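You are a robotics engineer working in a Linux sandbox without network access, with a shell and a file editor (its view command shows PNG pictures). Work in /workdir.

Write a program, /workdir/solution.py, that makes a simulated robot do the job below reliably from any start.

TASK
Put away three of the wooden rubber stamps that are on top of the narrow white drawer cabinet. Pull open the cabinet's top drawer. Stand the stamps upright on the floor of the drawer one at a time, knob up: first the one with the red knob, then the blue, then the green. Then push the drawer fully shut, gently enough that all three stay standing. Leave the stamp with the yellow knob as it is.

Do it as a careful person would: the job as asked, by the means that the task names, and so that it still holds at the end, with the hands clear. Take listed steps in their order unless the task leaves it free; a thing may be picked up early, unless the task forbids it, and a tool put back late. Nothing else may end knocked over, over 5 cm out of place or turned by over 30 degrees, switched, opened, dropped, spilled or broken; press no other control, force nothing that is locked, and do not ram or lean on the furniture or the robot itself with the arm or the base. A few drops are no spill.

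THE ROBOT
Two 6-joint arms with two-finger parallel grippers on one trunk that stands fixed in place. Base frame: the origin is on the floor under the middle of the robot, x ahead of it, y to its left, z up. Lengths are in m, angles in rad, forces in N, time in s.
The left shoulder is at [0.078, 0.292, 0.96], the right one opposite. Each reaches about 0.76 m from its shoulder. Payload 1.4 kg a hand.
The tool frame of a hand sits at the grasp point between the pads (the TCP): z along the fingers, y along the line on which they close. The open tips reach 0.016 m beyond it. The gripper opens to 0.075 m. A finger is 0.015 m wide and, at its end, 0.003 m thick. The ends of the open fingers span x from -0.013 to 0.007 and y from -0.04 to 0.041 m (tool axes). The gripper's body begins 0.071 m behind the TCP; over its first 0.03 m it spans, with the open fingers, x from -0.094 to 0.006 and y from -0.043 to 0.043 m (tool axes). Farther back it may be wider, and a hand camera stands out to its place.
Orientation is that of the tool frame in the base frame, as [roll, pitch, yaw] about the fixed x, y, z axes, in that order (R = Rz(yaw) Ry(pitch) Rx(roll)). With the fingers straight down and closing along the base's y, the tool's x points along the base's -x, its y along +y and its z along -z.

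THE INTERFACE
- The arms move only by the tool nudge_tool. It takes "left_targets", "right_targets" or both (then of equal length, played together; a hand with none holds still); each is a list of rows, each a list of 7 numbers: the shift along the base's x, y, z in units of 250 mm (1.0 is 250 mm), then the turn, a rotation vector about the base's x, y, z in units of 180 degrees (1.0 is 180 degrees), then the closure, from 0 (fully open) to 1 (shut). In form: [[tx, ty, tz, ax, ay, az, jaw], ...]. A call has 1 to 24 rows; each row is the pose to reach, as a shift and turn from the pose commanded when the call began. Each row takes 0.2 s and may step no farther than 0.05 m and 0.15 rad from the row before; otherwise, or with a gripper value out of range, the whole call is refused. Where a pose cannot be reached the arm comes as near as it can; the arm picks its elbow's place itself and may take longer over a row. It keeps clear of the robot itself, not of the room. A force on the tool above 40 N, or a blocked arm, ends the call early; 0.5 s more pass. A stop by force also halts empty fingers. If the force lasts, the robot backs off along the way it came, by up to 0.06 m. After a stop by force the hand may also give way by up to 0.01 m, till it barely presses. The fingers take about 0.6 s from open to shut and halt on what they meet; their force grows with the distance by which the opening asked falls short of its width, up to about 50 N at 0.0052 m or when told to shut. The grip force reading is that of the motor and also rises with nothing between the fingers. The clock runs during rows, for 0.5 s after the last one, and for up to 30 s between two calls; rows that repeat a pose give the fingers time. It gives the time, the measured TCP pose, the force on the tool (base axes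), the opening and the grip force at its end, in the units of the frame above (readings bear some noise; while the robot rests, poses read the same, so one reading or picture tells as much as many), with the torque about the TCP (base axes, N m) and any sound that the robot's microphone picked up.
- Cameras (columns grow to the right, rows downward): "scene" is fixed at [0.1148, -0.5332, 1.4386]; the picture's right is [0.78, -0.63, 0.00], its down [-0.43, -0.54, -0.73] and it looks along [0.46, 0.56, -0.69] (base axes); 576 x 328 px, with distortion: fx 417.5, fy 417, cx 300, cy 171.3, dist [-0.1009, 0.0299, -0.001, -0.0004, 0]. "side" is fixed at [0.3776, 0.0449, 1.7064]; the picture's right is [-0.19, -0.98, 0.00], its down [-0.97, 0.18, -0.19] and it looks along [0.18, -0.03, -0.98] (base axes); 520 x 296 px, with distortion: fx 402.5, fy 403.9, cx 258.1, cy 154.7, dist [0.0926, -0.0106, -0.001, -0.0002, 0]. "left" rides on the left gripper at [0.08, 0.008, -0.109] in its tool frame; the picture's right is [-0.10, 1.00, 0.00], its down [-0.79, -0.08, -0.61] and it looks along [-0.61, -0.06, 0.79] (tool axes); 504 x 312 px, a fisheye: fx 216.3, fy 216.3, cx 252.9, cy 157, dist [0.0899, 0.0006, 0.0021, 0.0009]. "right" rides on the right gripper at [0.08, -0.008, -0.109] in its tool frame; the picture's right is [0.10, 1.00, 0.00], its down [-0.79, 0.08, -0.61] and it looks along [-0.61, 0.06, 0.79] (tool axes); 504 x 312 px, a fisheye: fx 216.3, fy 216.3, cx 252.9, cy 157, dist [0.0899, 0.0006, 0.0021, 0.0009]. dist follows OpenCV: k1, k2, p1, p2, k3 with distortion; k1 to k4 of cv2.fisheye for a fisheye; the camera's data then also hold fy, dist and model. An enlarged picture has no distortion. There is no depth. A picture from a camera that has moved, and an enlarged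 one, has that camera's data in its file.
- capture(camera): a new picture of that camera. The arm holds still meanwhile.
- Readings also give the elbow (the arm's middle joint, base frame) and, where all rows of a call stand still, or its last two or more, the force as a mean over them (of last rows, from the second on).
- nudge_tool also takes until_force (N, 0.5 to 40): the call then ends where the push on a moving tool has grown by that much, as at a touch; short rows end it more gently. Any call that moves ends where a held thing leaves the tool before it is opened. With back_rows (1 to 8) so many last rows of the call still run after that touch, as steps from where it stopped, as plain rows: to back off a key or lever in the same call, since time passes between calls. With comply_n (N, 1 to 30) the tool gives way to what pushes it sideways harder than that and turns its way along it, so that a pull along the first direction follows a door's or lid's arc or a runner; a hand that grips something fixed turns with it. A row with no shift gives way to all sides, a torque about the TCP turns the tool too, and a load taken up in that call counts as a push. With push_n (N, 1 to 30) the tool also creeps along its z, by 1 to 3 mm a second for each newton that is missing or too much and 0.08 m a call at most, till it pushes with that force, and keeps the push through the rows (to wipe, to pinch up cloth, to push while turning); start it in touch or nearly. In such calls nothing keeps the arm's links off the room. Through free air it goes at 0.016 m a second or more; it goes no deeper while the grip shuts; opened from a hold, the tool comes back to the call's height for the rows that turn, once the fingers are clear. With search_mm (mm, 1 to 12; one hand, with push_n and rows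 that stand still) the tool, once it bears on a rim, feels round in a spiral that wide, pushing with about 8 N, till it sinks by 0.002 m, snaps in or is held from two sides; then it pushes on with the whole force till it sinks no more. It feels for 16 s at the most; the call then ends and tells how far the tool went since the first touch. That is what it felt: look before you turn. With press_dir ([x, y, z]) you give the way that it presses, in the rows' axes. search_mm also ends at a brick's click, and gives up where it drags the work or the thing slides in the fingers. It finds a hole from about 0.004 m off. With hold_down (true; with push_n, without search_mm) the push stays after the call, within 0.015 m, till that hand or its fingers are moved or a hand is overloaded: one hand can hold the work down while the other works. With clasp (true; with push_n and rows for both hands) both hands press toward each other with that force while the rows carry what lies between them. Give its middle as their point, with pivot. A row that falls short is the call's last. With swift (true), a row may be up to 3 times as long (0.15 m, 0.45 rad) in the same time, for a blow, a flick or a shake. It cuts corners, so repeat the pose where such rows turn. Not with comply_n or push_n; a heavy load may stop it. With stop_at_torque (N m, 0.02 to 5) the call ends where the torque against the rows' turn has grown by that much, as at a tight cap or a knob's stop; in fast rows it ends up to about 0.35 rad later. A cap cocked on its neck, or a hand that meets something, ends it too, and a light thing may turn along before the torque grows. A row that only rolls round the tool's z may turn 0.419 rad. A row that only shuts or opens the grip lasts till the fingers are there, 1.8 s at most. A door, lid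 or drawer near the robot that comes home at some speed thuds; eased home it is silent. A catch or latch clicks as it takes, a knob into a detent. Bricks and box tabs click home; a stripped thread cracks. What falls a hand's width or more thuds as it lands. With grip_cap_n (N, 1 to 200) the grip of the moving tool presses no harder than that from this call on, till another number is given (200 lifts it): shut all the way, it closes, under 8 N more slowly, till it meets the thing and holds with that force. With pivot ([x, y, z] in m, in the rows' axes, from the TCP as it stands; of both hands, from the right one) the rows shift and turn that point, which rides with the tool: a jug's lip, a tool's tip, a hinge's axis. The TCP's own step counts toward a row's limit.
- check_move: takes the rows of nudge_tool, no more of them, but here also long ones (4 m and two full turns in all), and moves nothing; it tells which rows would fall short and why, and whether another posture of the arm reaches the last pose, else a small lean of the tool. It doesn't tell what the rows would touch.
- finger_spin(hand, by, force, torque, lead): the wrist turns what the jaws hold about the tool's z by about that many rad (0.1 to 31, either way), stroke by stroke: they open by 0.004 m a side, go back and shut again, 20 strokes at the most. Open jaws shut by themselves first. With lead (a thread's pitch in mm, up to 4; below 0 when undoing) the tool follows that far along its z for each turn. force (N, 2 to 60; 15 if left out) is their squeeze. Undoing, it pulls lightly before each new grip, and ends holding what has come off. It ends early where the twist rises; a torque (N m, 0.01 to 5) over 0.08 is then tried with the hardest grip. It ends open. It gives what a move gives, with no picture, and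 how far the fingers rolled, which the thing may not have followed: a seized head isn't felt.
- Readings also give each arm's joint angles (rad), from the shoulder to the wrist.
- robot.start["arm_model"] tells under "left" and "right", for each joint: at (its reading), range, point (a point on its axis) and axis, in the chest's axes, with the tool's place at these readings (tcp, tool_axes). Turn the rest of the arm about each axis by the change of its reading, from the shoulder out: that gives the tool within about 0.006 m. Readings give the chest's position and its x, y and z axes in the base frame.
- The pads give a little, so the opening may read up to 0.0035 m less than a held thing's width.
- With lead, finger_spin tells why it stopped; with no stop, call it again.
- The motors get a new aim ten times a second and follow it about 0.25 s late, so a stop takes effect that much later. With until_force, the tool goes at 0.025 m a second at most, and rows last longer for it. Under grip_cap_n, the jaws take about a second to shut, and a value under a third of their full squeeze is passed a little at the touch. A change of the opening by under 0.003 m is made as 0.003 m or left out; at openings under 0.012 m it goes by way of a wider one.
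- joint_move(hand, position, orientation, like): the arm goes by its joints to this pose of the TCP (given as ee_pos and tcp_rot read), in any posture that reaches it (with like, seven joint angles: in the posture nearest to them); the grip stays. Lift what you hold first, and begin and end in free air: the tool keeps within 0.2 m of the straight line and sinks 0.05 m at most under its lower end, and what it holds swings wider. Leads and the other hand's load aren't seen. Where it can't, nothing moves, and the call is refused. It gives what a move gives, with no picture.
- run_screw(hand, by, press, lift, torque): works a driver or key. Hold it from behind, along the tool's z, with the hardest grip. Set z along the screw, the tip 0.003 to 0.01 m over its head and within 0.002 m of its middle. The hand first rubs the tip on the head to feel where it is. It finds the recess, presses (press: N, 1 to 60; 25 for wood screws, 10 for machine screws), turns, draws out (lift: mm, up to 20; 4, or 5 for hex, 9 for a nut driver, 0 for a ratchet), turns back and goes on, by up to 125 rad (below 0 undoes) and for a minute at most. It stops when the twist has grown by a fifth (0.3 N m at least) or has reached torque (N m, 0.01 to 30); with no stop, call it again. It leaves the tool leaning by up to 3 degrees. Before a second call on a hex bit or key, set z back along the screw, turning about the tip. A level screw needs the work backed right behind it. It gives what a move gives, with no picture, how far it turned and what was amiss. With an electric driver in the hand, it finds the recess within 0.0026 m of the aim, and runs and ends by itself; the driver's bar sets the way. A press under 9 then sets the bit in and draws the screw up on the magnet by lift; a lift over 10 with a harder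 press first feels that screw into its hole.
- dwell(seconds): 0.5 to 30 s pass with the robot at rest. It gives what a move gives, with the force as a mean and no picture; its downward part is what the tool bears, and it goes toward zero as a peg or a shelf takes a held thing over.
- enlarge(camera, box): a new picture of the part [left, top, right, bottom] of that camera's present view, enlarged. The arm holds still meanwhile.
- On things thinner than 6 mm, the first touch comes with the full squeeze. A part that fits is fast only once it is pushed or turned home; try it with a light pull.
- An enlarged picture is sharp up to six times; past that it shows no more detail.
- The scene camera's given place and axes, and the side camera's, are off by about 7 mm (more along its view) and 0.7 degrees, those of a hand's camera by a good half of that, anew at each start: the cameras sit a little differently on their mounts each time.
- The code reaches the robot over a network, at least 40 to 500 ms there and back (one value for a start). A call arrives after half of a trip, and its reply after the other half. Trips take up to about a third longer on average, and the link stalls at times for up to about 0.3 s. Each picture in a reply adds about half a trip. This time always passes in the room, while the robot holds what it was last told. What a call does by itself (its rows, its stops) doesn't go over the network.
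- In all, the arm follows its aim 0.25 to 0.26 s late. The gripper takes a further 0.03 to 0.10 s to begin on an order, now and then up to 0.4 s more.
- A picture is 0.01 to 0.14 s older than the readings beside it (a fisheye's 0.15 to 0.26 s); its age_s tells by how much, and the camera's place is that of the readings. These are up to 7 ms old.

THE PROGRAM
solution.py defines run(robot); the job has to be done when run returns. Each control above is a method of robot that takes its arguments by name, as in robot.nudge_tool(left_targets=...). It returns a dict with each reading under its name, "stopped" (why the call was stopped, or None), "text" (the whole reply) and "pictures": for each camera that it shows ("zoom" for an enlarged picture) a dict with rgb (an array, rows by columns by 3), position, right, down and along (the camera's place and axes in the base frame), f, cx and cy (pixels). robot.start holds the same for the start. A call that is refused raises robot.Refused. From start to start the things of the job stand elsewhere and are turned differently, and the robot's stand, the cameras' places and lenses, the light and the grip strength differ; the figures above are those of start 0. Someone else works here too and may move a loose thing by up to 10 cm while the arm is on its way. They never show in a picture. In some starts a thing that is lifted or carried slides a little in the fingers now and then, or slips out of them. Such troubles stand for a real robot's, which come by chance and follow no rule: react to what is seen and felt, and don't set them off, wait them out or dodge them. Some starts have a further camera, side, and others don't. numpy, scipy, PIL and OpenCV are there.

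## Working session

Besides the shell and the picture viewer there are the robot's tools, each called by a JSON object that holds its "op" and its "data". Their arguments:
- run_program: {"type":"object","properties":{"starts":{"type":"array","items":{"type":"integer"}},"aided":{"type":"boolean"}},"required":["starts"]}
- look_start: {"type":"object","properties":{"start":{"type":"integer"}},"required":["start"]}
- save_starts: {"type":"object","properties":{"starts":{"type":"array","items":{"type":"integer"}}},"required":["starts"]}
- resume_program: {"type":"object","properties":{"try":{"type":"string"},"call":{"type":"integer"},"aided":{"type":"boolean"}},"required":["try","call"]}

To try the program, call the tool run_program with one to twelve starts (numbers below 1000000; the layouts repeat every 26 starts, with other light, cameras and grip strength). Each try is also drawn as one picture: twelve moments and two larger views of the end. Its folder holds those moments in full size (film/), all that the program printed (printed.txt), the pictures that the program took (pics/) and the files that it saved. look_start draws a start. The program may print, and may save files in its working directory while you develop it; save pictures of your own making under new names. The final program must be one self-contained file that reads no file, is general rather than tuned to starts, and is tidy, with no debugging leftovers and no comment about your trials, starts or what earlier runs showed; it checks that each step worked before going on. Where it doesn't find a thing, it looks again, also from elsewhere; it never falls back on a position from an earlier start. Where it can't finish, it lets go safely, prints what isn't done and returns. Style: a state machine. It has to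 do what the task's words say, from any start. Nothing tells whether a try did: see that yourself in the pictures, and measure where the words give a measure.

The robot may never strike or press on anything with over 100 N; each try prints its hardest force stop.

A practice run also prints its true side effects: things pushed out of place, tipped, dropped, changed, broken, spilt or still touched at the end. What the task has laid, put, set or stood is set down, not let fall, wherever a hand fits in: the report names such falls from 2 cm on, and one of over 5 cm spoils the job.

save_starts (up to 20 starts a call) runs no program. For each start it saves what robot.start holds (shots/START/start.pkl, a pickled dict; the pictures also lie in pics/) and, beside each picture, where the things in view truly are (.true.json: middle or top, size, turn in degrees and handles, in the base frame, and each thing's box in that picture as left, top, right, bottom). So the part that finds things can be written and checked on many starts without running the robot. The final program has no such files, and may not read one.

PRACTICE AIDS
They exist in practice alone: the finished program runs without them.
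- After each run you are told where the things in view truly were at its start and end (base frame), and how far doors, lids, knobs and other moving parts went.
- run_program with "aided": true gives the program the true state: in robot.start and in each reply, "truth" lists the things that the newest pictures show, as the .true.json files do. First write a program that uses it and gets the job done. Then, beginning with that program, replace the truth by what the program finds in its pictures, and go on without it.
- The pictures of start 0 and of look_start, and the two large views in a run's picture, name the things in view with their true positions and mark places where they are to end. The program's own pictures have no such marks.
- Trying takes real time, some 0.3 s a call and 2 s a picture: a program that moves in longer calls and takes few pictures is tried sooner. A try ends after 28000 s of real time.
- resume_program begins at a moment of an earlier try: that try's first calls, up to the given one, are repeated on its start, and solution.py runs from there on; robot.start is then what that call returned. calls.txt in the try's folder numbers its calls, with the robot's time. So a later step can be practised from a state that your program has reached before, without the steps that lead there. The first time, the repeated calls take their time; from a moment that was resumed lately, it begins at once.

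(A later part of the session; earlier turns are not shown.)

View /workdir/v/m1.png

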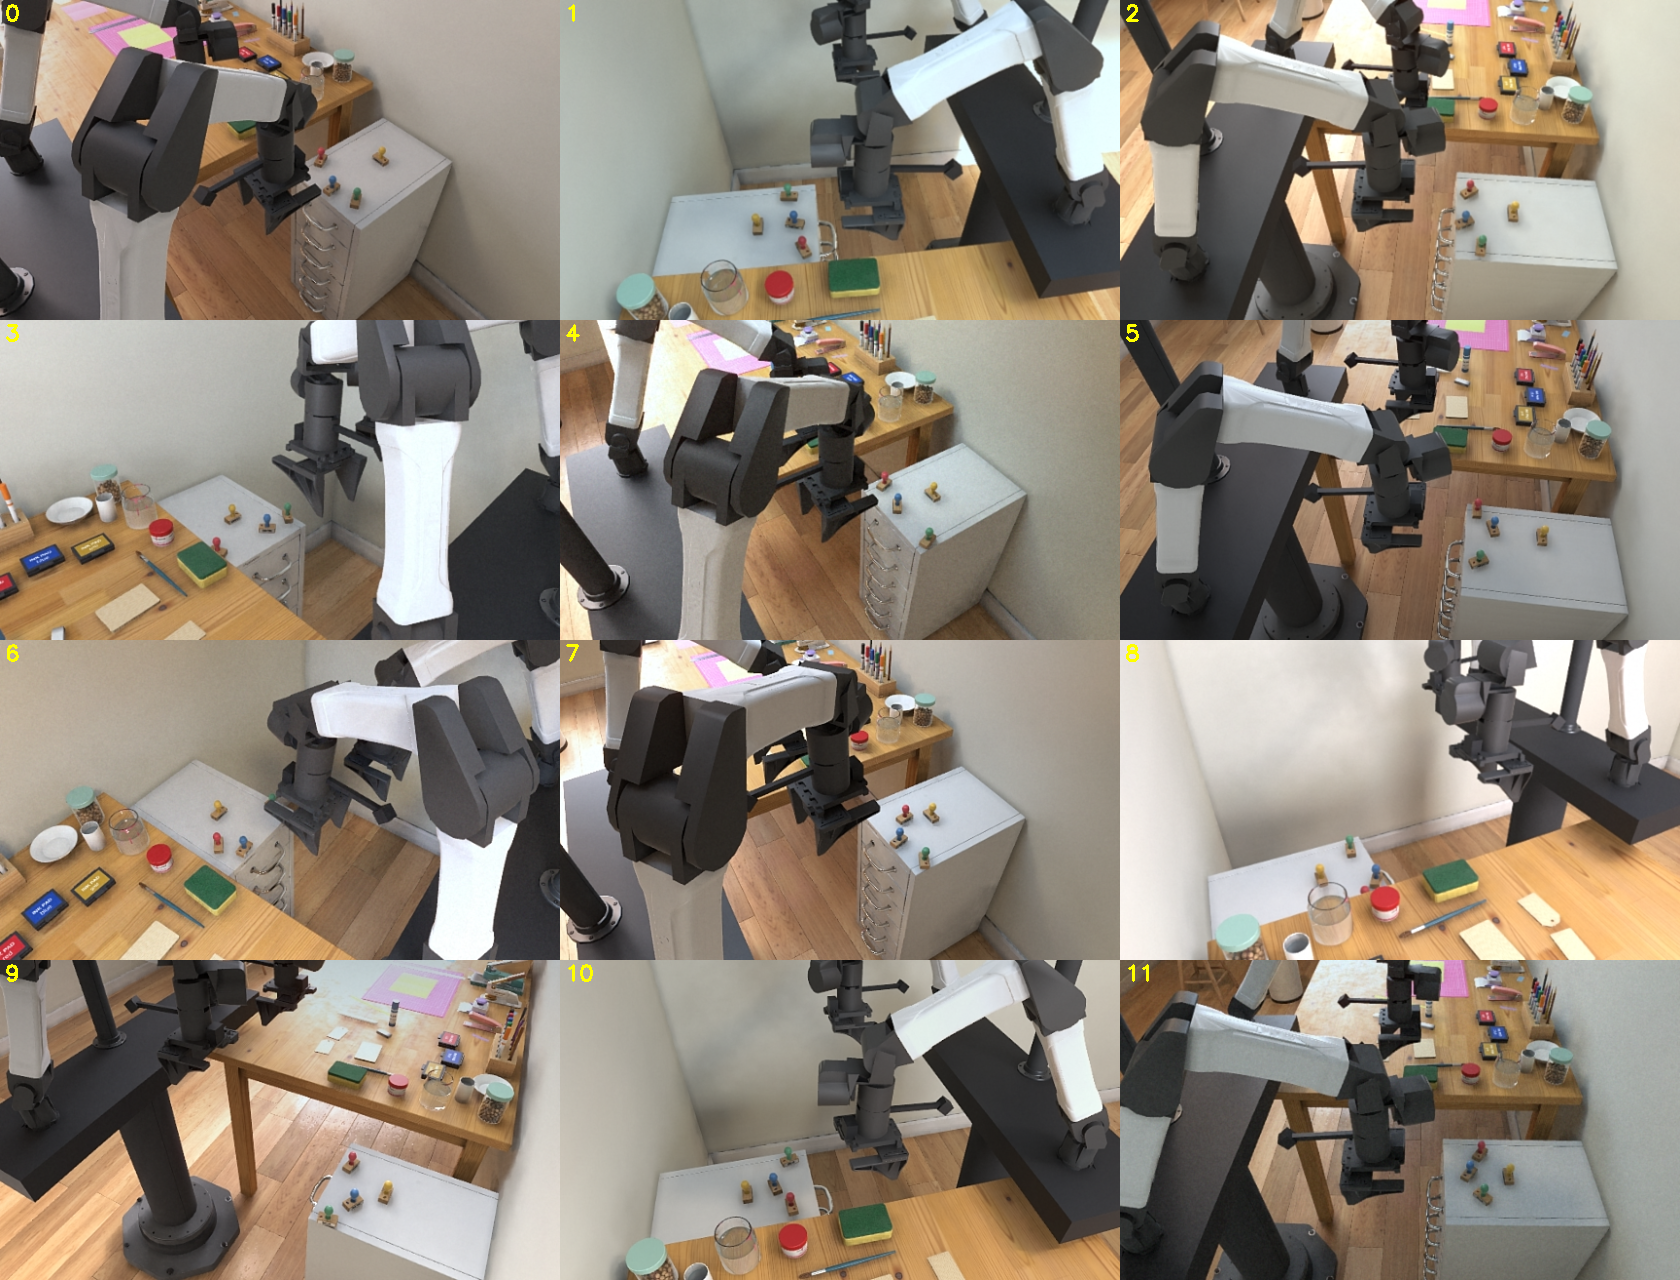

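View /workdir/v/m3.png

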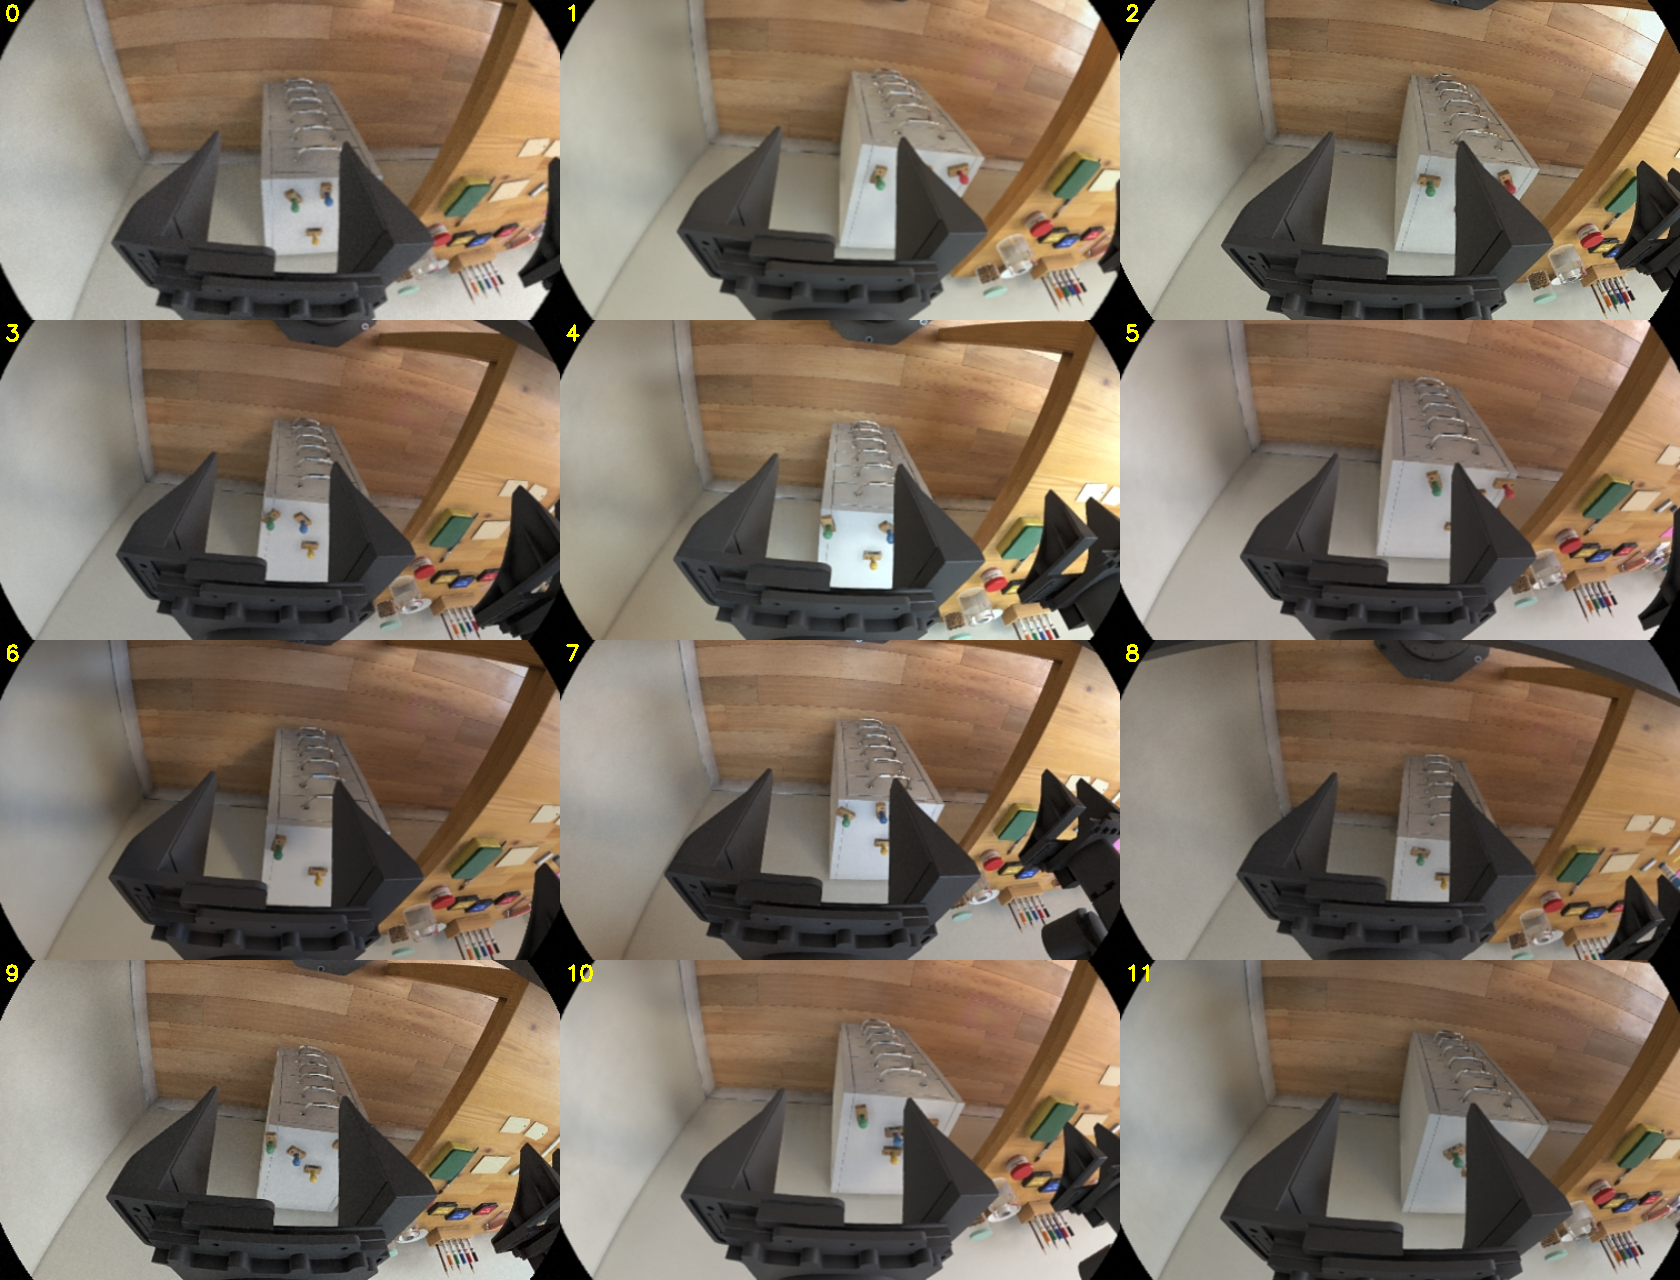

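```bash
cd /workdir; cat > kin.py <<'E'
import numpy as np, pickle
from scipy.spatial.transform import Rotation as Rot
class Kin:
    def __init__(s, m, chest=(0,0,0.96)):
        idx=[0,1,3,4,5,6]
        s.at=np.array(m['at'])[idx]; s.rng=np.array(m['range'])[idx]
        s.pt=np.array(m['point'])[idx]+chest; s.ax=np.array(m['axis'])[idx]
        s.ax/=np.linalg.norm(s.ax,axis=1)[:,None]
        s.tcp=np.array(m['tcp'])+chest; s.R=np.array(m['tool_axes']).T
        u,_,vt=np.linalg.svd(s.R); s.R=u@vt
    def fk(s,q,full=False):
        R=np.eye(3); t=np.zeros(3); P=[];A=[]
        for i in range(6):
            P.append(R@s.pt[i]+t); A.append(R@s.ax[i])
            r=Rot.from_rotvec(s.ax[i]*(q[i]-s.at[i])).as_matrix()
            t=t+R@(s.pt[i]-r@s.pt[i]); R=R@r
        if full: return R@s.tcp+t,R@s.R,np.array(P),np.array(A)
        return R@s.tcp+t,R@s.R
    def ik(s,p,R,q0=None,it=100):
        q=np.array(s.at if q0 is None else q0,float)
        for k in range(it):
            pp,RR,P,A=s.fk(q,True)
            e=np.r_[p-pp,0.3*Rot.from_matrix(R@RR.T).as_rotvec()]
            if np.linalg.norm(e)<1e-5: break
            J=np.vstack([np.cross(A,pp-P).T,0.3*A.T])
            dq=J.T@np.linalg.solve(J@J.T+1e-4*np.eye(6),e)
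            dq*=min(1,0.3/np.abs(dq).max())
            q=np.clip(q+dq,s.rng[:,0],s.rng[:,1])
        return q,np.linalg.norm(e)
def toolR(yaw,tilt):
    R0=np.diag([-1.,1,-1])
    return Rot.from_euler('z',yaw).as_matrix()@Rot.from_euler('y',-tilt).as_matrix()@R0
def load(s=0):
    d=pickle.load(open(f'/workdir/shots/{s}/start.pkl','rb'))
    return {h:Kin(d['arm_model'][h]) for h in('left','right')}
if __name__=='__main__':
    np.set_printoptions(precision=3,suppress=True)
    K=load()['right']
    for z in (0.665,0.70,0.55):
      for tilt in range(0,100,10):
        ok=[]
        q=None
        for r in np.arange(0.2,0.76,0.005):
            qq,e=K.ik(np.array([0.06+r,-0.3,z]),toolR(0,np.radians(tilt)),q)
            if e<1e-3: ok.append((r,qq)); q=qq
        if ok: print(z,tilt,round(ok[0][0],3),ok[0][1],round(ok[-1][0],3),ok[-1][1])
E
python3 kin.py; python3 - <<'E'
import json,glob,numpy as np
for s in range(26):
    th={}
    for f in glob.glob(f'/workdir/shots/{s}/pics/*.true.json'):
        for t in json.load(open(f))['things']: th.setdefault(t['name'],t)
    h=np.array(th['top drawer']['handles'][0])
    o=[]
    for n in('thanks stamp','for you stamp','hello stamp'):
        c=np.array(th[n]['centre'])
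        o.append('L%.3f R%.3f rel(%.3f,%.3f)'%(np.hypot(c[0]-.06,c[1]-.3),np.hypot(c[0]-.06,c[1]+.3),*(c-h)[:2]))
    sp=th.get('green-backed scouring sponge',{}).get('centre')
    print(s,h[:2],' | '.join(o), np.round(np.array(sp)-h,3) if sp else None)
E
```

```text
0.665 0 0.2 [ 0.     0.748  2.457 -0.063  1.571  0.   ] 0.49 [0.    1.677 0.24  1.223 1.571 0.   ]
0.665 10 0.2 [ 0.     0.704  2.636 -0.372  1.571  0.   ] 0.53 [0.    1.58  0.423 0.963 1.571 0.   ]
0.665 20 0.2 [ 0.     0.74   2.797 -0.744  1.571  0.   ] 0.575 [0.    1.676 0.24  0.875 1.571 0.   ]
0.665 30 0.2 [ 0.     0.912  2.925 -1.219  1.571  0.   ] 0.615 [0.    1.697 0.24  0.679 1.571 0.   ]
0.665 40 0.235 [ 0.     1.056  2.893 -1.506  1.571  0.   ] 0.65 [0.    1.696 0.314 0.434 1.571 0.   ]
0.665 50 0.31 [ 0.     1.076  2.706 -1.513  1.571  0.   ] 0.68 [0.    1.724 0.355 0.19  1.571 0.   ]
0.665 60 0.385 [ 0.     1.151  2.48  -1.536  1.571  0.   ] 0.7 [ 0.     1.723  0.482 -0.11   1.571  0.   ]
0.665 70 0.465 [ 0.     1.263  2.188 -1.531  1.571  0.   ] 0.715 [ 0.     1.815  0.438 -0.333  1.571  0.   ]
0.665 80 0.535 [ 0.     1.415  1.867 -1.536  1.571  0.   ] 0.72 [ 0.     1.945  0.332 -0.532  1.571  0.   ]
0.665 90 0.595 [ 0.     1.605  1.492 -1.526  1.571 -0.   ] 0.71 [ 0.     2.014  0.376 -0.819  1.571 -0.   ]
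0.7 0 0.2 [0.    0.585 2.482 0.075 1.571 0.   ] 0.49 [0.    1.525 0.412 1.204 1.571 0.   ]
0.7 10 0.2 [ 0.     0.507  2.662 -0.202  1.571  0.   ] 0.535 [0.    1.601 0.24  1.125 1.571 0.   ]
0.7 20 0.2 [ 0.     0.492  2.833 -0.533  1.571  0.   ] 0.575 [0.    1.528 0.405 0.86  1.571 0.   ]
0.7 30 0.2 [ 0.     0.608  2.985 -0.975  1.571  0.   ] 0.615 [0.    1.534 0.435 0.649 1.571 0.   ]
0.7 40 0.215 [ 0.     0.873  3.041 -1.471  1.571  0.   ] 0.655 [0.    1.663 0.24  0.54  1.571 0.   ]
0.7 50 0.285 [ 0.     0.925  2.872 -1.528  1.571  0.   ] 0.685 [0.    1.625 0.416 0.227 1.571 0.   ]
0.7 60 0.37 [ 0.     0.995  2.617 -1.518  1.571  0.   ] 0.71 [ 0.     1.681  0.424 -0.01   1.571  0.   ]
0.7 70 0.45 [ 0.     1.12   2.335 -1.535  1.571  0.   ] 0.725 [ 0.     1.727  0.473 -0.28   1.571  0.   ]
0.7 80 0.53 [ 0.     1.28   1.99  -1.525  1.571  0.   ] 0.735 [ 0.     1.917  0.24  -0.411  1.571  0.   ]
0.7 90 0.595 [ 0.     1.473  1.619 -1.522  1.571 -0.   ] 0.73 [ 0.     2.002  0.24  -0.671  1.571 -0.   ]
0.55 0 0.2 [ 0.     1.259  2.232 -0.349  1.571  0.   ] 0.46 [0.    1.796 0.469 0.876 1.571 0.   ]
0.55 10 0.2 [ 0.     1.278  2.39  -0.701  1.571  0.   ] 0.505 [0.    1.809 0.426 0.733 1.571 0.   ]
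0.55 20 0.2 [ 0.     1.369  2.507 -1.083  1.571  0.   ] 0.545 [0.    1.795 0.47  0.528 1.571 0.   ]
0.55 30 0.2 [ 0.     1.533  2.567 -1.482  1.571  0.   ] 0.585 [0.    1.871 0.357 0.391 1.571 0.   ]
0.55 40 0.265 [ 0.     1.524  2.444 -1.525  1.571  0.   ] 0.615 [0.    1.87  0.435 0.138 1.571 0.   ]
0.55 50 0.34 [ 0.     1.534  2.254 -1.519  1.571  0.   ] 0.64 [ 0.     1.936  0.405 -0.072  1.571  0.   ]
0.55 60 0.41 [ 0.     1.597  2.026 -1.528  1.571  0.   ] 0.655 [ 0.     2.006  0.395 -0.307  1.571  0.   ]
0.55 70 0.475 [ 0.     1.704  1.748 -1.531  1.571  0.   ] 0.655 [ 0.     2.039  0.499 -0.617  1.571  0.   ]
0.55 80 0.53 [ 0.     1.856  1.416 -1.527  1.571  0.   ] 0.63 [ 0.     2.038  0.731 -1.023  1.571  0.   ]
0 [ 0.607 -0.02 ] L0.706 R0.777 rel(0.126,0.108) | L0.696 R0.683 rel(0.074,0.005) | L0.749 R0.675 rel(0.094,-0.067) [-0.027  0.245  0.204]
1 [0.507 0.08 ] L0.542 R0.698 rel(0.077,0.081) | L0.585 R0.663 rel(0.096,0.001) | L0.640 R0.627 rel(0.111,-0.093) [-0.027  0.245  0.204]
2 [0.507 0.03 ] L0.561 R0.651 rel(0.074,0.061) | L0.595 R0.586 rel(0.062,-0.039) | L0.666 R0.593 rel(0.102,-0.107) [-0.027  0.245  0.204]
3 [0.557 0.03 ] L0.623 R0.754 rel(0.108,0.120) | L0.668 R0.659 rel(0.095,-0.040) | L0.708 R0.628 rel(0.095,-0.119) [-0.027  0.245  0.204]
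4 [0.557 0.03 ] L0.618 R0.739 rel(0.099,0.107) | L0.630 R0.674 rel(0.080,0.018) | L0.693 R0.610 rel(0.076,-0.120) [-0.027  0.245  0.204]
5 [0.507 0.03 ] L0.538 R0.677 rel(0.067,0.111) | L0.598 R0.680 rel(0.112,0.058) | L0.613 R0.596 rel(0.078,-0.047) [-0.027  0.245  0.204]
6 [0.557 0.08 ] L0.633 R0.775 rel(0.122,0.086) | L0.580 R0.706 rel(0.059,0.055) | L0.676 R0.649 rel(0.093,-0.110) [-0.027  0.245  0.204]
7 [0.557 0.08 ] L0.653 R0.749 rel(0.128,0.032) | L0.615 R0.661 rel(0.064,-0.031) | L0.670 R0.635 rel(0.081,-0.118) [-0.027  0.245  0.204]
8 [0.557 0.08 ] L0.614 R0.780 rel(0.108,0.113) | L0.581 R0.707 rel(0.060,0.056) | L0.650 R0.652 rel(0.081,-0.078) [-0.027  0.245  0.204]
9 [0.557 0.03 ] L0.611 R0.685 rel(0.073,0.050) | L0.698 R0.673 rel(0.119,-0.058) | L0.704 R0.615 rel(0.084,-0.128) [-0.027  0.245  0.204]
10 [0.507 0.03 ] L0.589 R0.677 rel(0.104,0.063) | L0.648 R0.666 rel(0.137,-0.010) | L0.649 R0.585 rel(0.089,-0.096) [-0.027  0.245  0.204]
11 [0.557 0.03 ] L0.665 R0.755 rel(0.139,0.076) | L0.656 R0.689 rel(0.104,0.007) | L0.714 R0.685 rel(0.134,-0.064) [-0.027  0.245  0.204]
12 [0.557 0.08 ] L0.637 R0.775 rel(0.125,0.082) | L0.633 R0.673 rel(0.082,-0.036) | L0.701 R0.674 rel(0.121,-0.111) [-0.027  0.245  0.204]
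13 [0.507 0.08 ] L0.561 R0.704 rel(0.094,0.070) | L0.607 R0.611 rel(0.083,-0.075) | L0.667 R0.649 rel(0.138,-0.100) [-0.027  0.245  0.204]
14 [0.557 0.08 ] L0.589 R0.739 rel(0.077,0.086) | L0.615 R0.699 rel(0.082,0.012) | L0.684 R0.709 rel(0.131,-0.050) [-0.027  0.245  0.204]
15 [0.507 0.03 ] L0.557 R0.668 rel(0.078,0.083) | L0.594 R0.643 rel(0.092,0.020) | L0.699 R0.618 rel(0.134,-0.119) [-0.027  0.245  0.204]
16 [0.557 0.08 ] L0.566 R0.752 rel(0.061,0.124) | L0.607 R0.663 rel(0.060,-0.020) | L0.678 R0.636 rel(0.086,-0.126) [-0.027  0.245  0.204]
17 [0.507 0.03 ] L0.559 R0.637 rel(0.066,0.048) | L0.645 R0.631 rel(0.116,-0.044) | L0.694 R0.620 rel(0.133,-0.111) [-0.027  0.245  0.204]
18 [0.557 0.03 ] L0.666 R0.742 rel(0.135,0.059) | L0.663 R0.666 rel(0.096,-0.027) | L0.727 R0.648 rel(0.116,-0.120) [-0.027  0.245  0.204]
19 [0.557 0.03 ] L0.624 R0.687 rel(0.083,0.039) | L0.669 R0.673 rel(0.103,-0.026) | L0.721 R0.646 rel(0.112,-0.116) [-0.027  0.245  0.204]
20 [0.557 0.03 ] L0.596 R0.689 rel(0.064,0.070) | L0.641 R0.663 rel(0.082,-0.006) | L0.705 R0.650 rel(0.108,-0.091) [-0.027  0.245  0.204]
21 [0.607 0.03 ] L0.655 R0.742 rel(0.077,0.072) | L0.695 R0.731 rel(0.099,0.013) | L0.703 R0.659 rel(0.063,-0.080) [-0.027  0.245  0.204]
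22 [0.507 0.03 ] L0.603 R0.694 rel(0.121,0.068) | L0.603 R0.602 rel(0.076,-0.031) | L0.646 R0.563 rel(0.073,-0.113) [-0.027  0.245  0.204]
23 [0.557 0.08 ] L0.650 R0.768 rel(0.133,0.059) | L0.620 R0.680 rel(0.077,-0.015) | L0.678 R0.655 rel(0.098,-0.105) [-0.027  0.245  0.204]
24 [0.507 0.03 ] L0.541 R0.667 rel(0.066,0.097) | L0.610 R0.651 rel(0.106,0.013) | L0.686 R0.602 rel(0.117,-0.120) [-0.027  0.245  0.204]
25 [0.557 0.03 ] L0.599 R0.703 rel(0.072,0.083) | L0.664 R0.732 rel(0.129,0.050) | L0.723 R0.676 rel(0.133,-0.085) [-0.027  0.245  0.204]
```

```bash
cd /workdir; cat > base.py <<'E'
import numpy as np, pickle, time, cv2, os
from scipy.spatial.transform import Rotation as Rot
np.set_printoptions(precision=4,suppress=True,linewidth=200)
def toolR(yaw,tilt,roll=0.):
    R0=np.diag([-1.,1,-1])
    return Rot.from_euler('z',np.radians(yaw)).as_matrix()@Rot.from_euler('y',-np.radians(tilt)).as_matrix()@R0@Rot.from_euler('z',np.radians(roll)).as_matrix()
class Bot:
    def __init__(s,robot):
        s.r=robot; s.last=robot.start; s.jaw={'left':0.,'right':0.}; s.log=[]
    def pose(s,h):
        return np.array(s.last[h+'_ee_pos']),Rot.from_euler('xyz',s.last[h+'_tcp_rot']).as_matrix()
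    def take(s,o,tag=''):
        if 'left_ee_pos' in o: s.last=o
        s.log.append((tag,o)); return o
    def move(s,h,p,R=None,jaw=None,step=0.04,tag='',hold=0,**kw):
        p0,R0=s.pose(h)
        d=np.array(p)-p0; w=Rot.from_matrix(R@R0.T).as_rotvec() if R is not None else np.zeros(3)
        return s.rel(h,d,w,jaw,step,tag,hold,**kw)
    def rel(s,h,d,w=(0,0,0),jaw=None,step=0.04,tag='',hold=0,**kw):
        d=np.array(d,float); w=np.array(w,float)
        if jaw is not None: s.jaw[h]=jaw
        n=int(max(1,np.ceil(np.linalg.norm(d)/step),np.ceil(np.linalg.norm(w)/0.13)))
        k=int(np.ceil(n/(24-hold))); n=int(np.ceil(n/k))
        for _ in range(k):
            rows=[[*(d/k*(i+1)/n/0.25),*(w/k*(i+1)/n/np.pi),s.jaw[h]] for i in range(n)]
            rows+=[rows[-1]]*hold
            o=s.take(s.r.nudge_tool(**{h+'_targets':[[float(x) for x in r] for r in rows]},**kw),tag)
            if o['stopped']: print('STOPPED',o['stopped']); break
        print(tag,h,'t',o['time_s'],'p',o[h+'_ee_pos'],'rot',o[h+'_tcp_rot'],'F',o[h+'_wrist_force'],'w',o[h+'_gripper_width'],o[h+'_finger_force'],list(o.get('pictures',{})))
        return o
    def cap(s,c,tag=''):
        return s.take(s.r.capture(camera=c),tag)
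    def zoom(s,c,box,tag=''):
        return s.take(s.r.enlarge(camera=c,box=box),tag)
    def save(s): pickle.dump(s.log,open('log.pkl','wb'))
E
cat > exp1.py <<'E'
def run(robot):
    b=Bot(robot); print(os.getcwd(),os.listdir('.'),os.path.exists('/workdir/base.py'))
    try:
        o=b.move('right',[0.45,-0.05,0.75],toolR(10,30),tag='a'); print(o['text']); print(o.keys())
        t=time.time(); o=b.cap('right','a'); print(o['text'],o.keys(),time.time()-t)
        b.cap('scene'); b.cap('side'); b.cap('left')
        o=b.zoom('right',[150,60,350,200]); print(o['text'],{k:(v if k!='rgb' else v.shape) for k,v in o['pictures']['zoom'].items()})
        b.move('right',[0.47,0.0,0.62],toolR(10,55),tag='b'); b.cap('right','b')
        b.zoom('right',[150,60,350,200])
        b.cap('scene'); b.cap('side'); b.cap('left')
        b.rel('right',[0,0,0],jaw=1,hold=4); b.cap('right','b');b.cap('scene'); b.cap('side'); b.cap('left')
        print(robot.check_move(right_targets=[[1.2,0,0.3,0,0,0,0]])['text'])
    finally: b.save()
E
cat base.py exp1.py > solution.py
```

```text
(no output)
```

{"op": "run_program", "data": {"starts": [9], "aided": true}}

```text
start 9: the program ran to its end; ended at 11 s after 18 calls; force stops 0; side effects: none; picture: runs/003_start9/film.png
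truly, at the start (base frame, m): top drawer middle [0.715, 0.03, 0.537], slid to 0.0 (shut 0.0, open 0.315); thanks stamp middle [0.63, 0.08, 0.648], turned 76.0 degrees; for you stamp middle [0.676, -0.028, 0.648], turned 61.0 degrees; hello stamp middle [0.641, -0.098, 0.648], turned 12.0 degrees; green-backed scouring sponge middle [0.53, 0.275, 0.756]; wooden gift tag middle [0.41, 0.405, 0.741], turned -85.0 degrees; paint brush middle [0.58, 0.346, 0.745], turned 3.0 degrees; wooden plaque middle [0.54, 0.435, 0.743], turned -86.0 degrees; wooden gift tag middle [0.415, 0.5, 0.741], turned -96.0 degrees; paint pot lid middle [0.67, 0.285, 0.776], turned -90.0 degrees; paint pot middle [0.67, 0.285, 0.76], turned -90.0 degrees
truly, at the end (base frame, m): top drawer middle [0.715, 0.03, 0.537], slid to 0.0 (shut 0.0, open 0.315); thanks stamp middle [0.63, 0.08, 0.648], turned 76.0 degrees; for you stamp middle [0.676, -0.028, 0.648], turned 61.0 degrees; hello stamp middle [0.641, -0.098, 0.648], turned 12.0 degrees; congrats stamp middle [0.739, 0.03, 0.648], turned -90.0 degrees; green-backed scouring sponge middle [0.53, 0.275, 0.756]; wooden gift tag middle [0.41, 0.405, 0.741], turned -85.0 degrees; second drawer middle [0.715, 0.03, 0.441], slid to 0.0 (shut 0.0, open 0.315); paint brush middle [0.58, 0.346, 0.745], turned 3.0 degrees; third drawer middle [0.715, 0.03, 0.345], slid to 0.0 (shut 0.0, open 0.315); wooden plaque middle [0.54, 0.435, 0.743], turned -86.0 degrees; wooden gift tag middle [0.415, 0.5, 0.741], turned -96.0 degrees; paint pot lid middle [0.67, 0.285, 0.776], turned -90.0 degrees; paint pot middle [0.67, 0.285, 0.76], turned -90.0 degrees; fourth drawer middle [0.715, 0.03, 0.249], slid to 0.0 (shut 0.0, open 0.315); rinsing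 jar middle [0.77, 0.285, 0.782], turned -90.0 degrees
truly, parts that move: top drawer slides from 0 (shut) to 315 (open) mm: 0 at the start, 0 to 0 on the way, 0 at the end; second drawer slides from 0 (shut) to 315 (open) mm: 0 at the start, 0 to 0 on the way, 0 at the end; third drawer slides from 0 (shut) to 315 (open) mm: 0 at the start, 0 to 0 on the way, 0 at the end; fourth drawer slides from 0 (shut) to 315 (open) mm: 0 at the start, 0 to 0 on the way, 0 at the end
/workdir/runs/003_start9 ['.link', 'solution.py', 'printed.txt', 'pics'] True
a right t 2.2 p [0.4496, -0.0492, 0.7563] rot [3.133, 0.527, -2.978] F [2.9, 1.9, -0.4] w 0.0751 0.1 []
time_s: 2.2
left_ee_pos: [0.3432, 0.1974, 0.9341]
left_tcp_rot: [3.137, 0.004, 3.141]
left_wrist_force: [-0.3, 0.3, -0.3]
left_ft_torque: [-0.02, -0.01, 0.01]
left_gripper_width: 0.0751
left_finger_force: 0.1
left_joint angles: [0.307, 0.281, 0.0, 1.686, 1.173, 1.578, 0.307]
left_elbow: [0.1489, 0.272, 1.2139]
right_ee_pos: [0.4496, -0.0492, 0.7563]
right_tcp_rot: [3.133, 0.527, -2.978]
right_wrist_force: [2.9, 1.9, -0.4]
right_ft_torque: [-0.05, 0.09, -0.08]
right_gripper_width: 0.0751
right_finger_force: 0.1
right_joint angles: [0.613, 0.74, 0.0, 1.796, 0.119, 1.782, 0.394]
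right_elbow: [0.222, -0.1861, 1.155]
right joints allow a turn about the tool's z of: [1.571, -2.443]
chest position: [0.0002, -0.0, 0.96]
chest axes: [[1.0, 0.0, 0.0], [0.0, 1.0, 0.0], [0.0, 0.0, 1.0]]
dict_keys(['stopped', 'text', 'time_s', 'left_ee_pos', 'left_tcp_rot', 'left_wrist_force', 'left_ft_torque', 'left_gripper_width', 'left_finger_force', 'left_joint angles', 'left_elbow', 'right_ee_pos', 'right_tcp_rot', 'right_wrist_force', 'right_ft_torque', 'right_gripper_width', 'right_finger_force', 'right_joint angles', 'right_elbow', "right joints allow a turn about the tool's z of", 'chest position', 'chest axes', 'truth', 'pictures'])
taken dict_keys(['stopped', 'text', 'taken', 'truth', 'pictures']) 2.3218488693237305
2.26 times; it has an f, cx and cy of its own {'position': array([ 0.3292, -0.0784,  0.81  ]), 'right': array([-0.2491,  0.9676, -0.0408]), 'down': array([0.3563, 0.1308, 0.9252]), 'along': array([ 0.9005,  0.216 , -0.3773]), 'f': 489.3, 'cx': 260.0, 'cy': 322.5, 'age_s': 0.233, 'rgb': (504, 504, 3)}
b right t 5.4 p [0.4696, -0.0004, 0.6161] rot [-3.128, 0.948, -2.955] F [-3.2, -2.5, 5.2] w 0.0751 0.1 []
 right t 9.6 p [0.4715, 0.0006, 0.6171] rot [-3.132, 0.955, -2.958] F [0.0, -1.6, 2.1] w 0.0 38.0 []
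right hand would fall short: row 1 (row 1: the arm is stretched; short by 0.096 m and 0.0 rad; no clear posture reaches the last pose from here)
```

```bash
cd /workdir; ls -R runs/003_start9; cat runs/003_start9/calls.txt; cat > grid.py <<'E'
import sys,cv2,numpy as np,glob
def grid(files,out,cols=3,w=560,h=340):
    ims=[]
    for f in files:
        im=cv2.imread(f) if isinstance(f,str) else f
        s=min(w/im.shape[1],h/im.shape[0]); im=cv2.resize(im,None,fx=s,fy=s,interpolation=cv2.INTER_CUBIC)
        c=np.zeros((h,w,3),np.uint8); c[:im.shape[0],:im.shape[1]]=im[:h,:w]
        if isinstance(f,str): cv2.putText(c,f.split('/')[-1][:-4],(5,16),0,0.5,(0,255,255),1)
        ims.append(c)
    while len(ims)%cols: ims.append(ims[0]*0)
    cv2.imwrite(out,np.vstack([np.hstack(ims[i:i+cols]) for i in range(0,len(ims),cols)]))
if __name__=='__main__':
    grid(sys.argv[5:],sys.argv[1],int(sys.argv[2]),int(sys.argv[3]),int(sys.argv[4]))
E
python3 grid.py v/g.png 3 560 340 $(ls runs/003_start9/pics/*.png | grep -v 000_ | head -12)
```

```text
runs/003_start9:
calls.txt
film
film.png
log.pkl
pics
printed.txt
solution.py

runs/003_start9/film:
00_0s.png
01_0s.png
02_3s.png
03_3s.png
04_3s.png
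05_6s.png
06_6s.png
07_10s.png
08_10s.png
09_10s.png
10_11s.png
11_11s.png

runs/003_start9/pics:
000_left.json
000_left.png
000_right.json
000_right.png
000_scene.json
000_scene.png
000_side.json
000_side.png
002_right.json
002_right.png
003_scene.json
003_scene.png
004_side.json
004_side.png
005_left.json
005_left.png
006_zoom.json
006_zoom.png
008_right.json
008_right.png
009_zoom.json
009_zoom.png
010_scene.json
010_scene.png
011_side.json
011_side.png
012_left.json
012_left.png
014_right.json
014_right.png
015_scene.json
015_scene.png
016_side.json
016_side.png
017_left.json
017_left.png
1 2.2 s nudge_tool
2 2.4 s capture
3 2.7 s capture
4 3.0 s capture
5 3.4 s capture
6 3.7 s enlarge
7 5.4 s nudge_tool
8 5.6 s capture
9 5.9 s enlarge
10 6.3 s capture
11 6.6 s capture
12 6.9 s capture
13 9.6 s nudge_tool
14 9.8 s capture
15 10.1 s capture
16 10.4 s capture
17 10.8 s capture
18 11.1 s check_move
```

View /workdir/v/g.png

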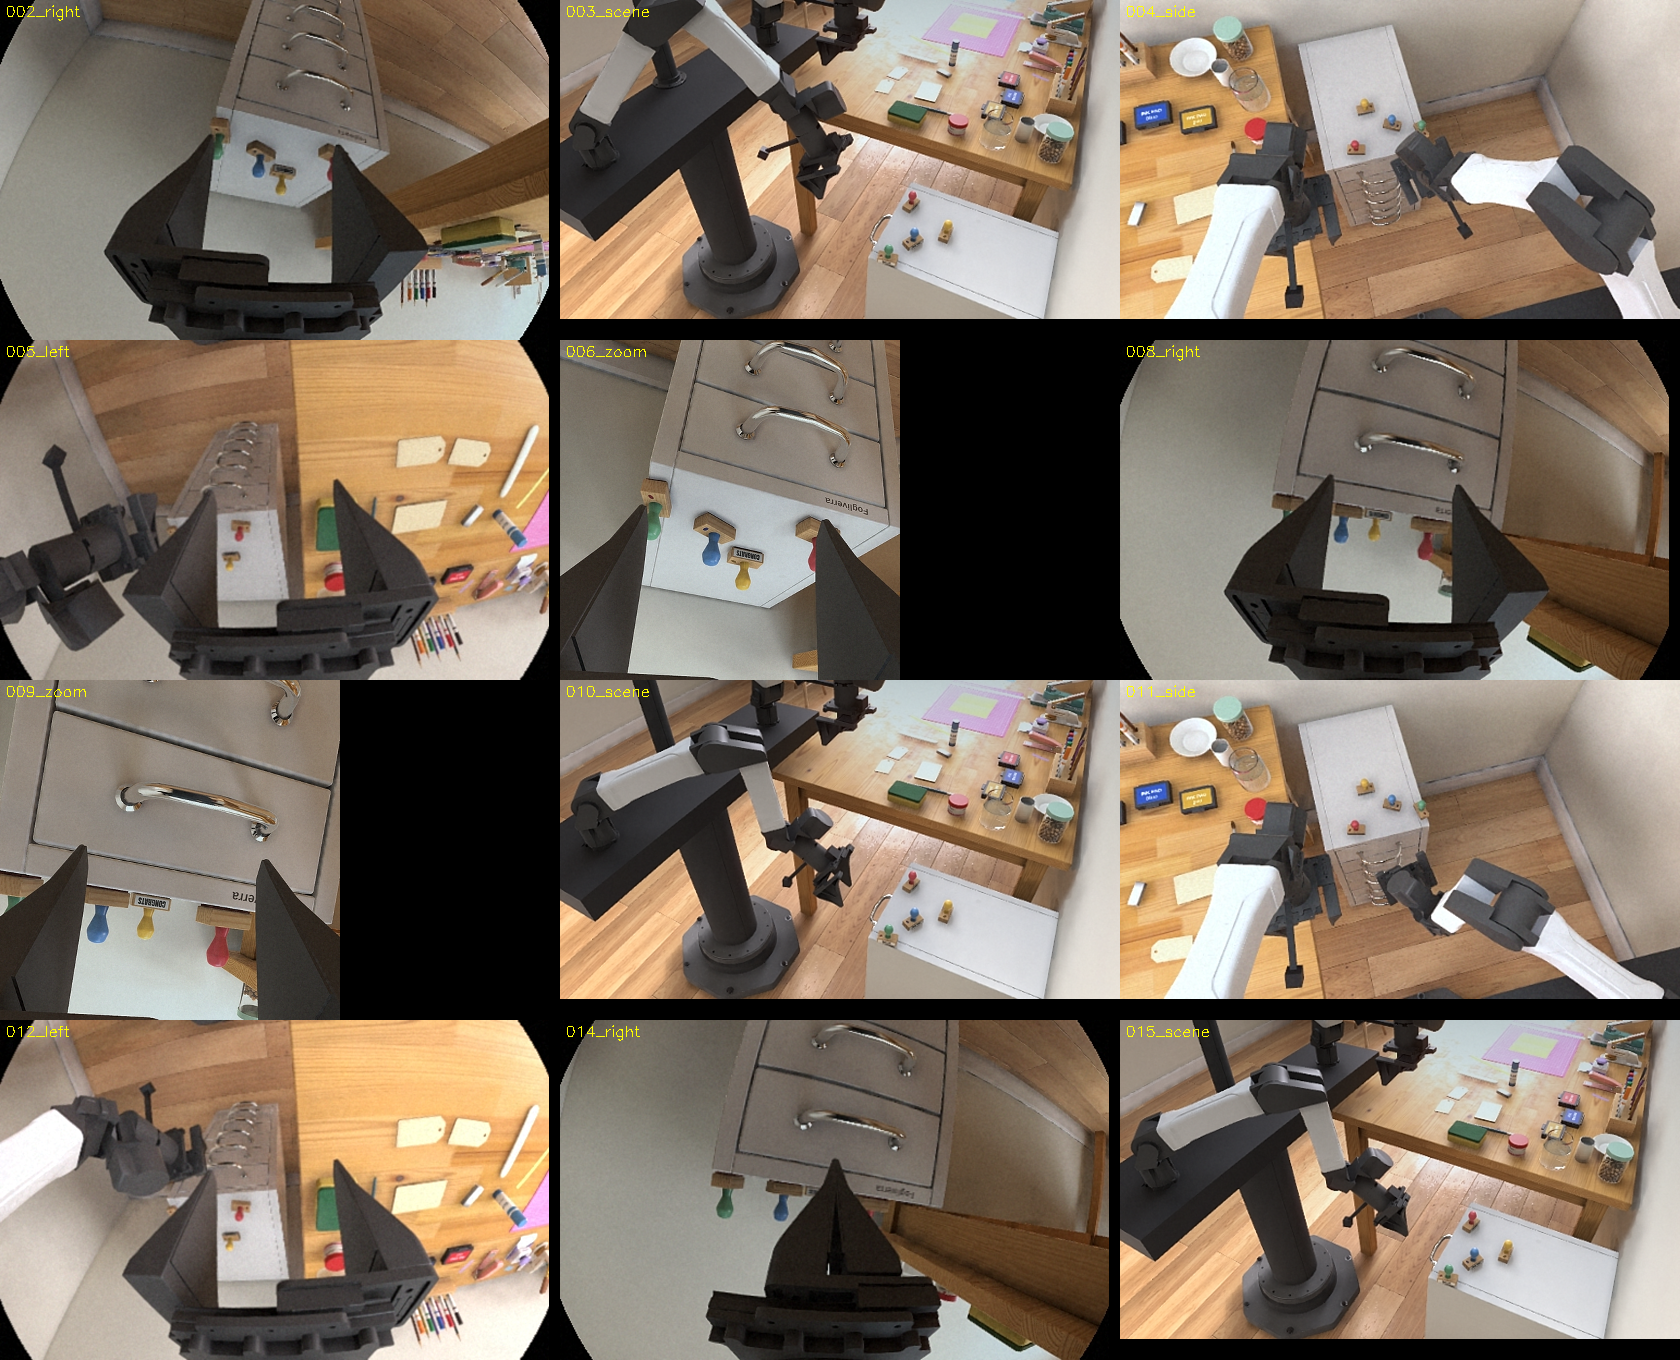

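```bash
cd /workdir; python3 grid.py v/g.png 2 800 800 runs/003_start9/pics/006_zoom.png runs/003_start9/pics/009_zoom.png; python3 -c "
import pickle
L=pickle.load(open('runs/003_start9/log.pkl','rb'))
for t,o in L[:3]: print(o['truth'])
"
```

```text
[{'name': 'top drawer', 'centre': [0.715, 0.03, 0.537], 'handles': [[0.557, 0.03, 0.552]], 'moves': 'slides', 'axis': [-1.0, 0.0, 0.0], 'now': 0.0, 'shut_open': [0.0, 0.315]}, {'name': 'thanks stamp', 'centre': [0.63, 0.08, 0.648], 'size': [0.046, 0.024, 0.056], 'yaw': 76.0, 'tilt': 0, 'foot_top_z': [0.62, 0.676]}, {'name': 'for you stamp', 'centre': [0.676, -0.028, 0.648], 'size': [0.046, 0.024, 0.056], 'yaw': 61.0, 'tilt': 0, 'foot_top_z': [0.62, 0.676]}, {'name': 'hello stamp', 'centre': [0.641, -0.098, 0.648], 'size': [0.046, 0.024, 0.056], 'yaw': 12.0, 'tilt': 0, 'foot_top_z': [0.62, 0.676]}, {'name': 'green-backed scouring sponge', 'centre': [0.53, 0.275, 0.756], 'corners': [[0.576, 0.303, 0.743], [0.486, 0.306, 0.743], [0.484, 0.247, 0.743], [0.574, 0.243, 0.757]], 'top_z': 0.772}, {'name': 'wooden gift tag', 'centre': [0.41, 0.405, 0.741], 'size': [0.08, 0.045, 0.003], 'yaw': -85.0, 'tilt': 0, 'foot_top_z': [0.74, 0.743]}, {'name': 'congrats stamp', 'centre': [0.739, 0.03, 0.648], 'size': [0.046, 0.024, 0.056], 'yaw': -90.0, 'tilt': 0, 'foot_top_z': [0.62, 0.676]}, {'name': 'paint brush', 'centre': [0.58, 0.346, 0.745], 'size': [0.184, 0.01, 0.01], 'yaw': 3.0, 'tilt': 9, 'foot_top_z': [0.739, 0.751]}, {'name': 'wooden plaque', 'centre': [0.54, 0.435, 0.743], 'size': [0.1, 0.065, 0.006], 'yaw': -86.0, 'tilt': 0, 'foot_top_z': [0.74, 0.746]}, {'name': 'wooden gift tag', 'centre': [0.415, 0.5, 0.741], 'size': [0.08, 0.045, 0.003], 'yaw': -96.0, 'tilt': 0, 'foot_top_z': [0.74, 0.743]}, {'name': 'paint pot lid', 'centre':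 [0.67, 0.285, 0.776], 'size': [0.053, 0.053, 0.012], 'yaw': -90.0, 'tilt': 0, 'foot_top_z': [0.77, 0.782]}, {'name': 'paint pot', 'centre': [0.67, 0.285, 0.76], 'size': [0.048, 0.048, 0.04], 'yaw': -90.0, 'tilt': 0, 'foot_top_z': [0.74, 0.78]}, {'name': 'second drawer', 'centre': [0.715, 0.03, 0.441], 'handles': [[0.557, 0.03, 0.456]], 'moves': 'slides', 'axis': [-1.0, 0.0, 0.0], 'now': 0.0, 'shut_open': [0.0, 0.315]}]
[{'name': 'top drawer', 'centre': [0.715, 0.03, 0.537], 'handles': [[0.557, 0.03, 0.552]], 'moves': 'slides', 'axis': [-1.0, 0.0, 0.0], 'now': 0.0, 'shut_open': [0.0, 0.315]}, {'name': 'thanks stamp', 'centre': [0.63, 0.08, 0.648], 'size': [0.046, 0.024, 0.056], 'yaw': 76.0, 'tilt': 0, 'foot_top_z': [0.62, 0.676]}, {'name': 'for you stamp', 'centre': [0.676, -0.028, 0.648], 'size': [0.046, 0.024, 0.056], 'yaw': 61.0, 'tilt': 0, 'foot_top_z': [0.62, 0.676]}, {'name': 'hello stamp', 'centre': [0.641, -0.098, 0.648], 'size': [0.046, 0.024, 0.056], 'yaw': 12.0, 'tilt': 0, 'foot_top_z': [0.62, 0.676]}, {'name': 'green-backed scouring sponge', 'centre': [0.53, 0.275, 0.756], 'corners': [[0.576, 0.303, 0.743], [0.486, 0.306, 0.743], [0.484, 0.247, 0.743], [0.574, 0.243, 0.757]], 'top_z': 0.772}, {'name': 'wooden gift tag', 'centre': [0.41, 0.405, 0.741], 'size': [0.08, 0.045, 0.003], 'yaw': -85.0, 'tilt': 0, 'foot_top_z': [0.74, 0.743]}, {'name': 'congrats stamp', 'centre': [0.739, 0.03, 0.648], 'size': [0.046, 0.024, 0.056], 'yaw': -90.0, 'tilt': 0, 'foot_top_z': [0.62, 0.676]}, {'name': 'paint brush', 'centre': [0.58, 0.346, 0.745], 'size': [0.184, 0.01, 0.01], 'yaw': 3.0, 'tilt': 9, 'foot_top_z': [0.739, 0.751]}, {'name': 'wooden plaque', 'centre': [0.54, 0.435, 0.743], 'size': [0.1, 0.065, 0.006], 'yaw': -86.0, 'tilt': 0, 'foot_top_z': [0.74, 0.746]}, {'name':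 'wooden gift tag', 'centre': [0.415, 0.5, 0.741], 'size': [0.08, 0.045, 0.003], 'yaw': -96.0, 'tilt': 0, 'foot_top_z': [0.74, 0.743]}, {'name': 'paint pot lid', 'centre': [0.67, 0.285, 0.776], 'size': [0.053, 0.053, 0.012], 'yaw': -90.0, 'tilt': 0, 'foot_top_z': [0.77, 0.782]}, {'name': 'paint pot', 'centre': [0.67, 0.285, 0.76], 'size': [0.048, 0.048, 0.04], 'yaw': -90.0, 'tilt': 0, 'foot_top_z': [0.74, 0.78]}, {'name': 'second drawer', 'centre': [0.715, 0.03, 0.441], 'handles': [[0.557, 0.03, 0.456]], 'moves': 'slides', 'axis': [-1.0, 0.0, 0.0], 'now': 0.0, 'shut_open': [0.0, 0.315]}]
[{'name': 'top drawer', 'centre': [0.715, 0.03, 0.537], 'handles': [[0.557, 0.03, 0.552]], 'moves': 'slides', 'axis': [-1.0, 0.0, 0.0], 'now': 0.0, 'shut_open': [0.0, 0.315]}, {'name': 'thanks stamp', 'centre': [0.63, 0.08, 0.648], 'size': [0.046, 0.024, 0.056], 'yaw': 76.0, 'tilt': 0, 'foot_top_z': [0.62, 0.676]}, {'name': 'for you stamp', 'centre': [0.676, -0.028, 0.648], 'size': [0.046, 0.024, 0.056], 'yaw': 61.0, 'tilt': 0, 'foot_top_z': [0.62, 0.676]}, {'name': 'hello stamp', 'centre': [0.641, -0.098, 0.648], 'size': [0.046, 0.024, 0.056], 'yaw': 12.0, 'tilt': 0, 'foot_top_z': [0.62, 0.676]}, {'name': 'green-backed scouring sponge', 'centre': [0.53, 0.275, 0.756], 'corners': [[0.576, 0.303, 0.743], [0.486, 0.306, 0.743], [0.484, 0.247, 0.743], [0.574, 0.243, 0.757]], 'top_z': 0.772}, {'name': 'wooden gift tag', 'centre': [0.41, 0.405, 0.741], 'size': [0.08, 0.045, 0.003], 'yaw': -85.0, 'tilt': 0, 'foot_top_z': [0.74, 0.743]}, {'name': 'congrats stamp', 'centre': [0.739, 0.03, 0.648], 'size': [0.046, 0.024, 0.056], 'yaw': -90.0, 'tilt': 0, 'foot_top_z': [0.62, 0.676]}, {'name': 'paint brush', 'centre': [0.58, 0.346, 0.745], 'size': [0.184, 0.01, 0.01], 'yaw': 3.0, 'tilt': 9, 'foot_top_z':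 [0.739, 0.751]}, {'name': 'wooden plaque', 'centre': [0.54, 0.435, 0.743], 'size': [0.1, 0.065, 0.006], 'yaw': -86.0, 'tilt': 0, 'foot_top_z': [0.74, 0.746]}, {'name': 'wooden gift tag', 'centre': [0.415, 0.5, 0.741], 'size': [0.08, 0.045, 0.003], 'yaw': -96.0, 'tilt': 0, 'foot_top_z': [0.74, 0.743]}, {'name': 'paint pot lid', 'centre': [0.67, 0.285, 0.776], 'size': [0.053, 0.053, 0.012], 'yaw': -90.0, 'tilt': 0, 'foot_top_z': [0.77, 0.782]}, {'name': 'paint pot', 'centre': [0.67, 0.285, 0.76], 'size': [0.048, 0.048, 0.04], 'yaw': -90.0, 'tilt': 0, 'foot_top_z': [0.74, 0.78]}, {'name': 'second drawer', 'centre': [0.715, 0.03, 0.441], 'handles': [[0.557, 0.03, 0.456]], 'moves': 'slides', 'axis': [-1.0, 0.0, 0.0], 'now': 0.0, 'shut_open': [0.0, 0.315]}]
```

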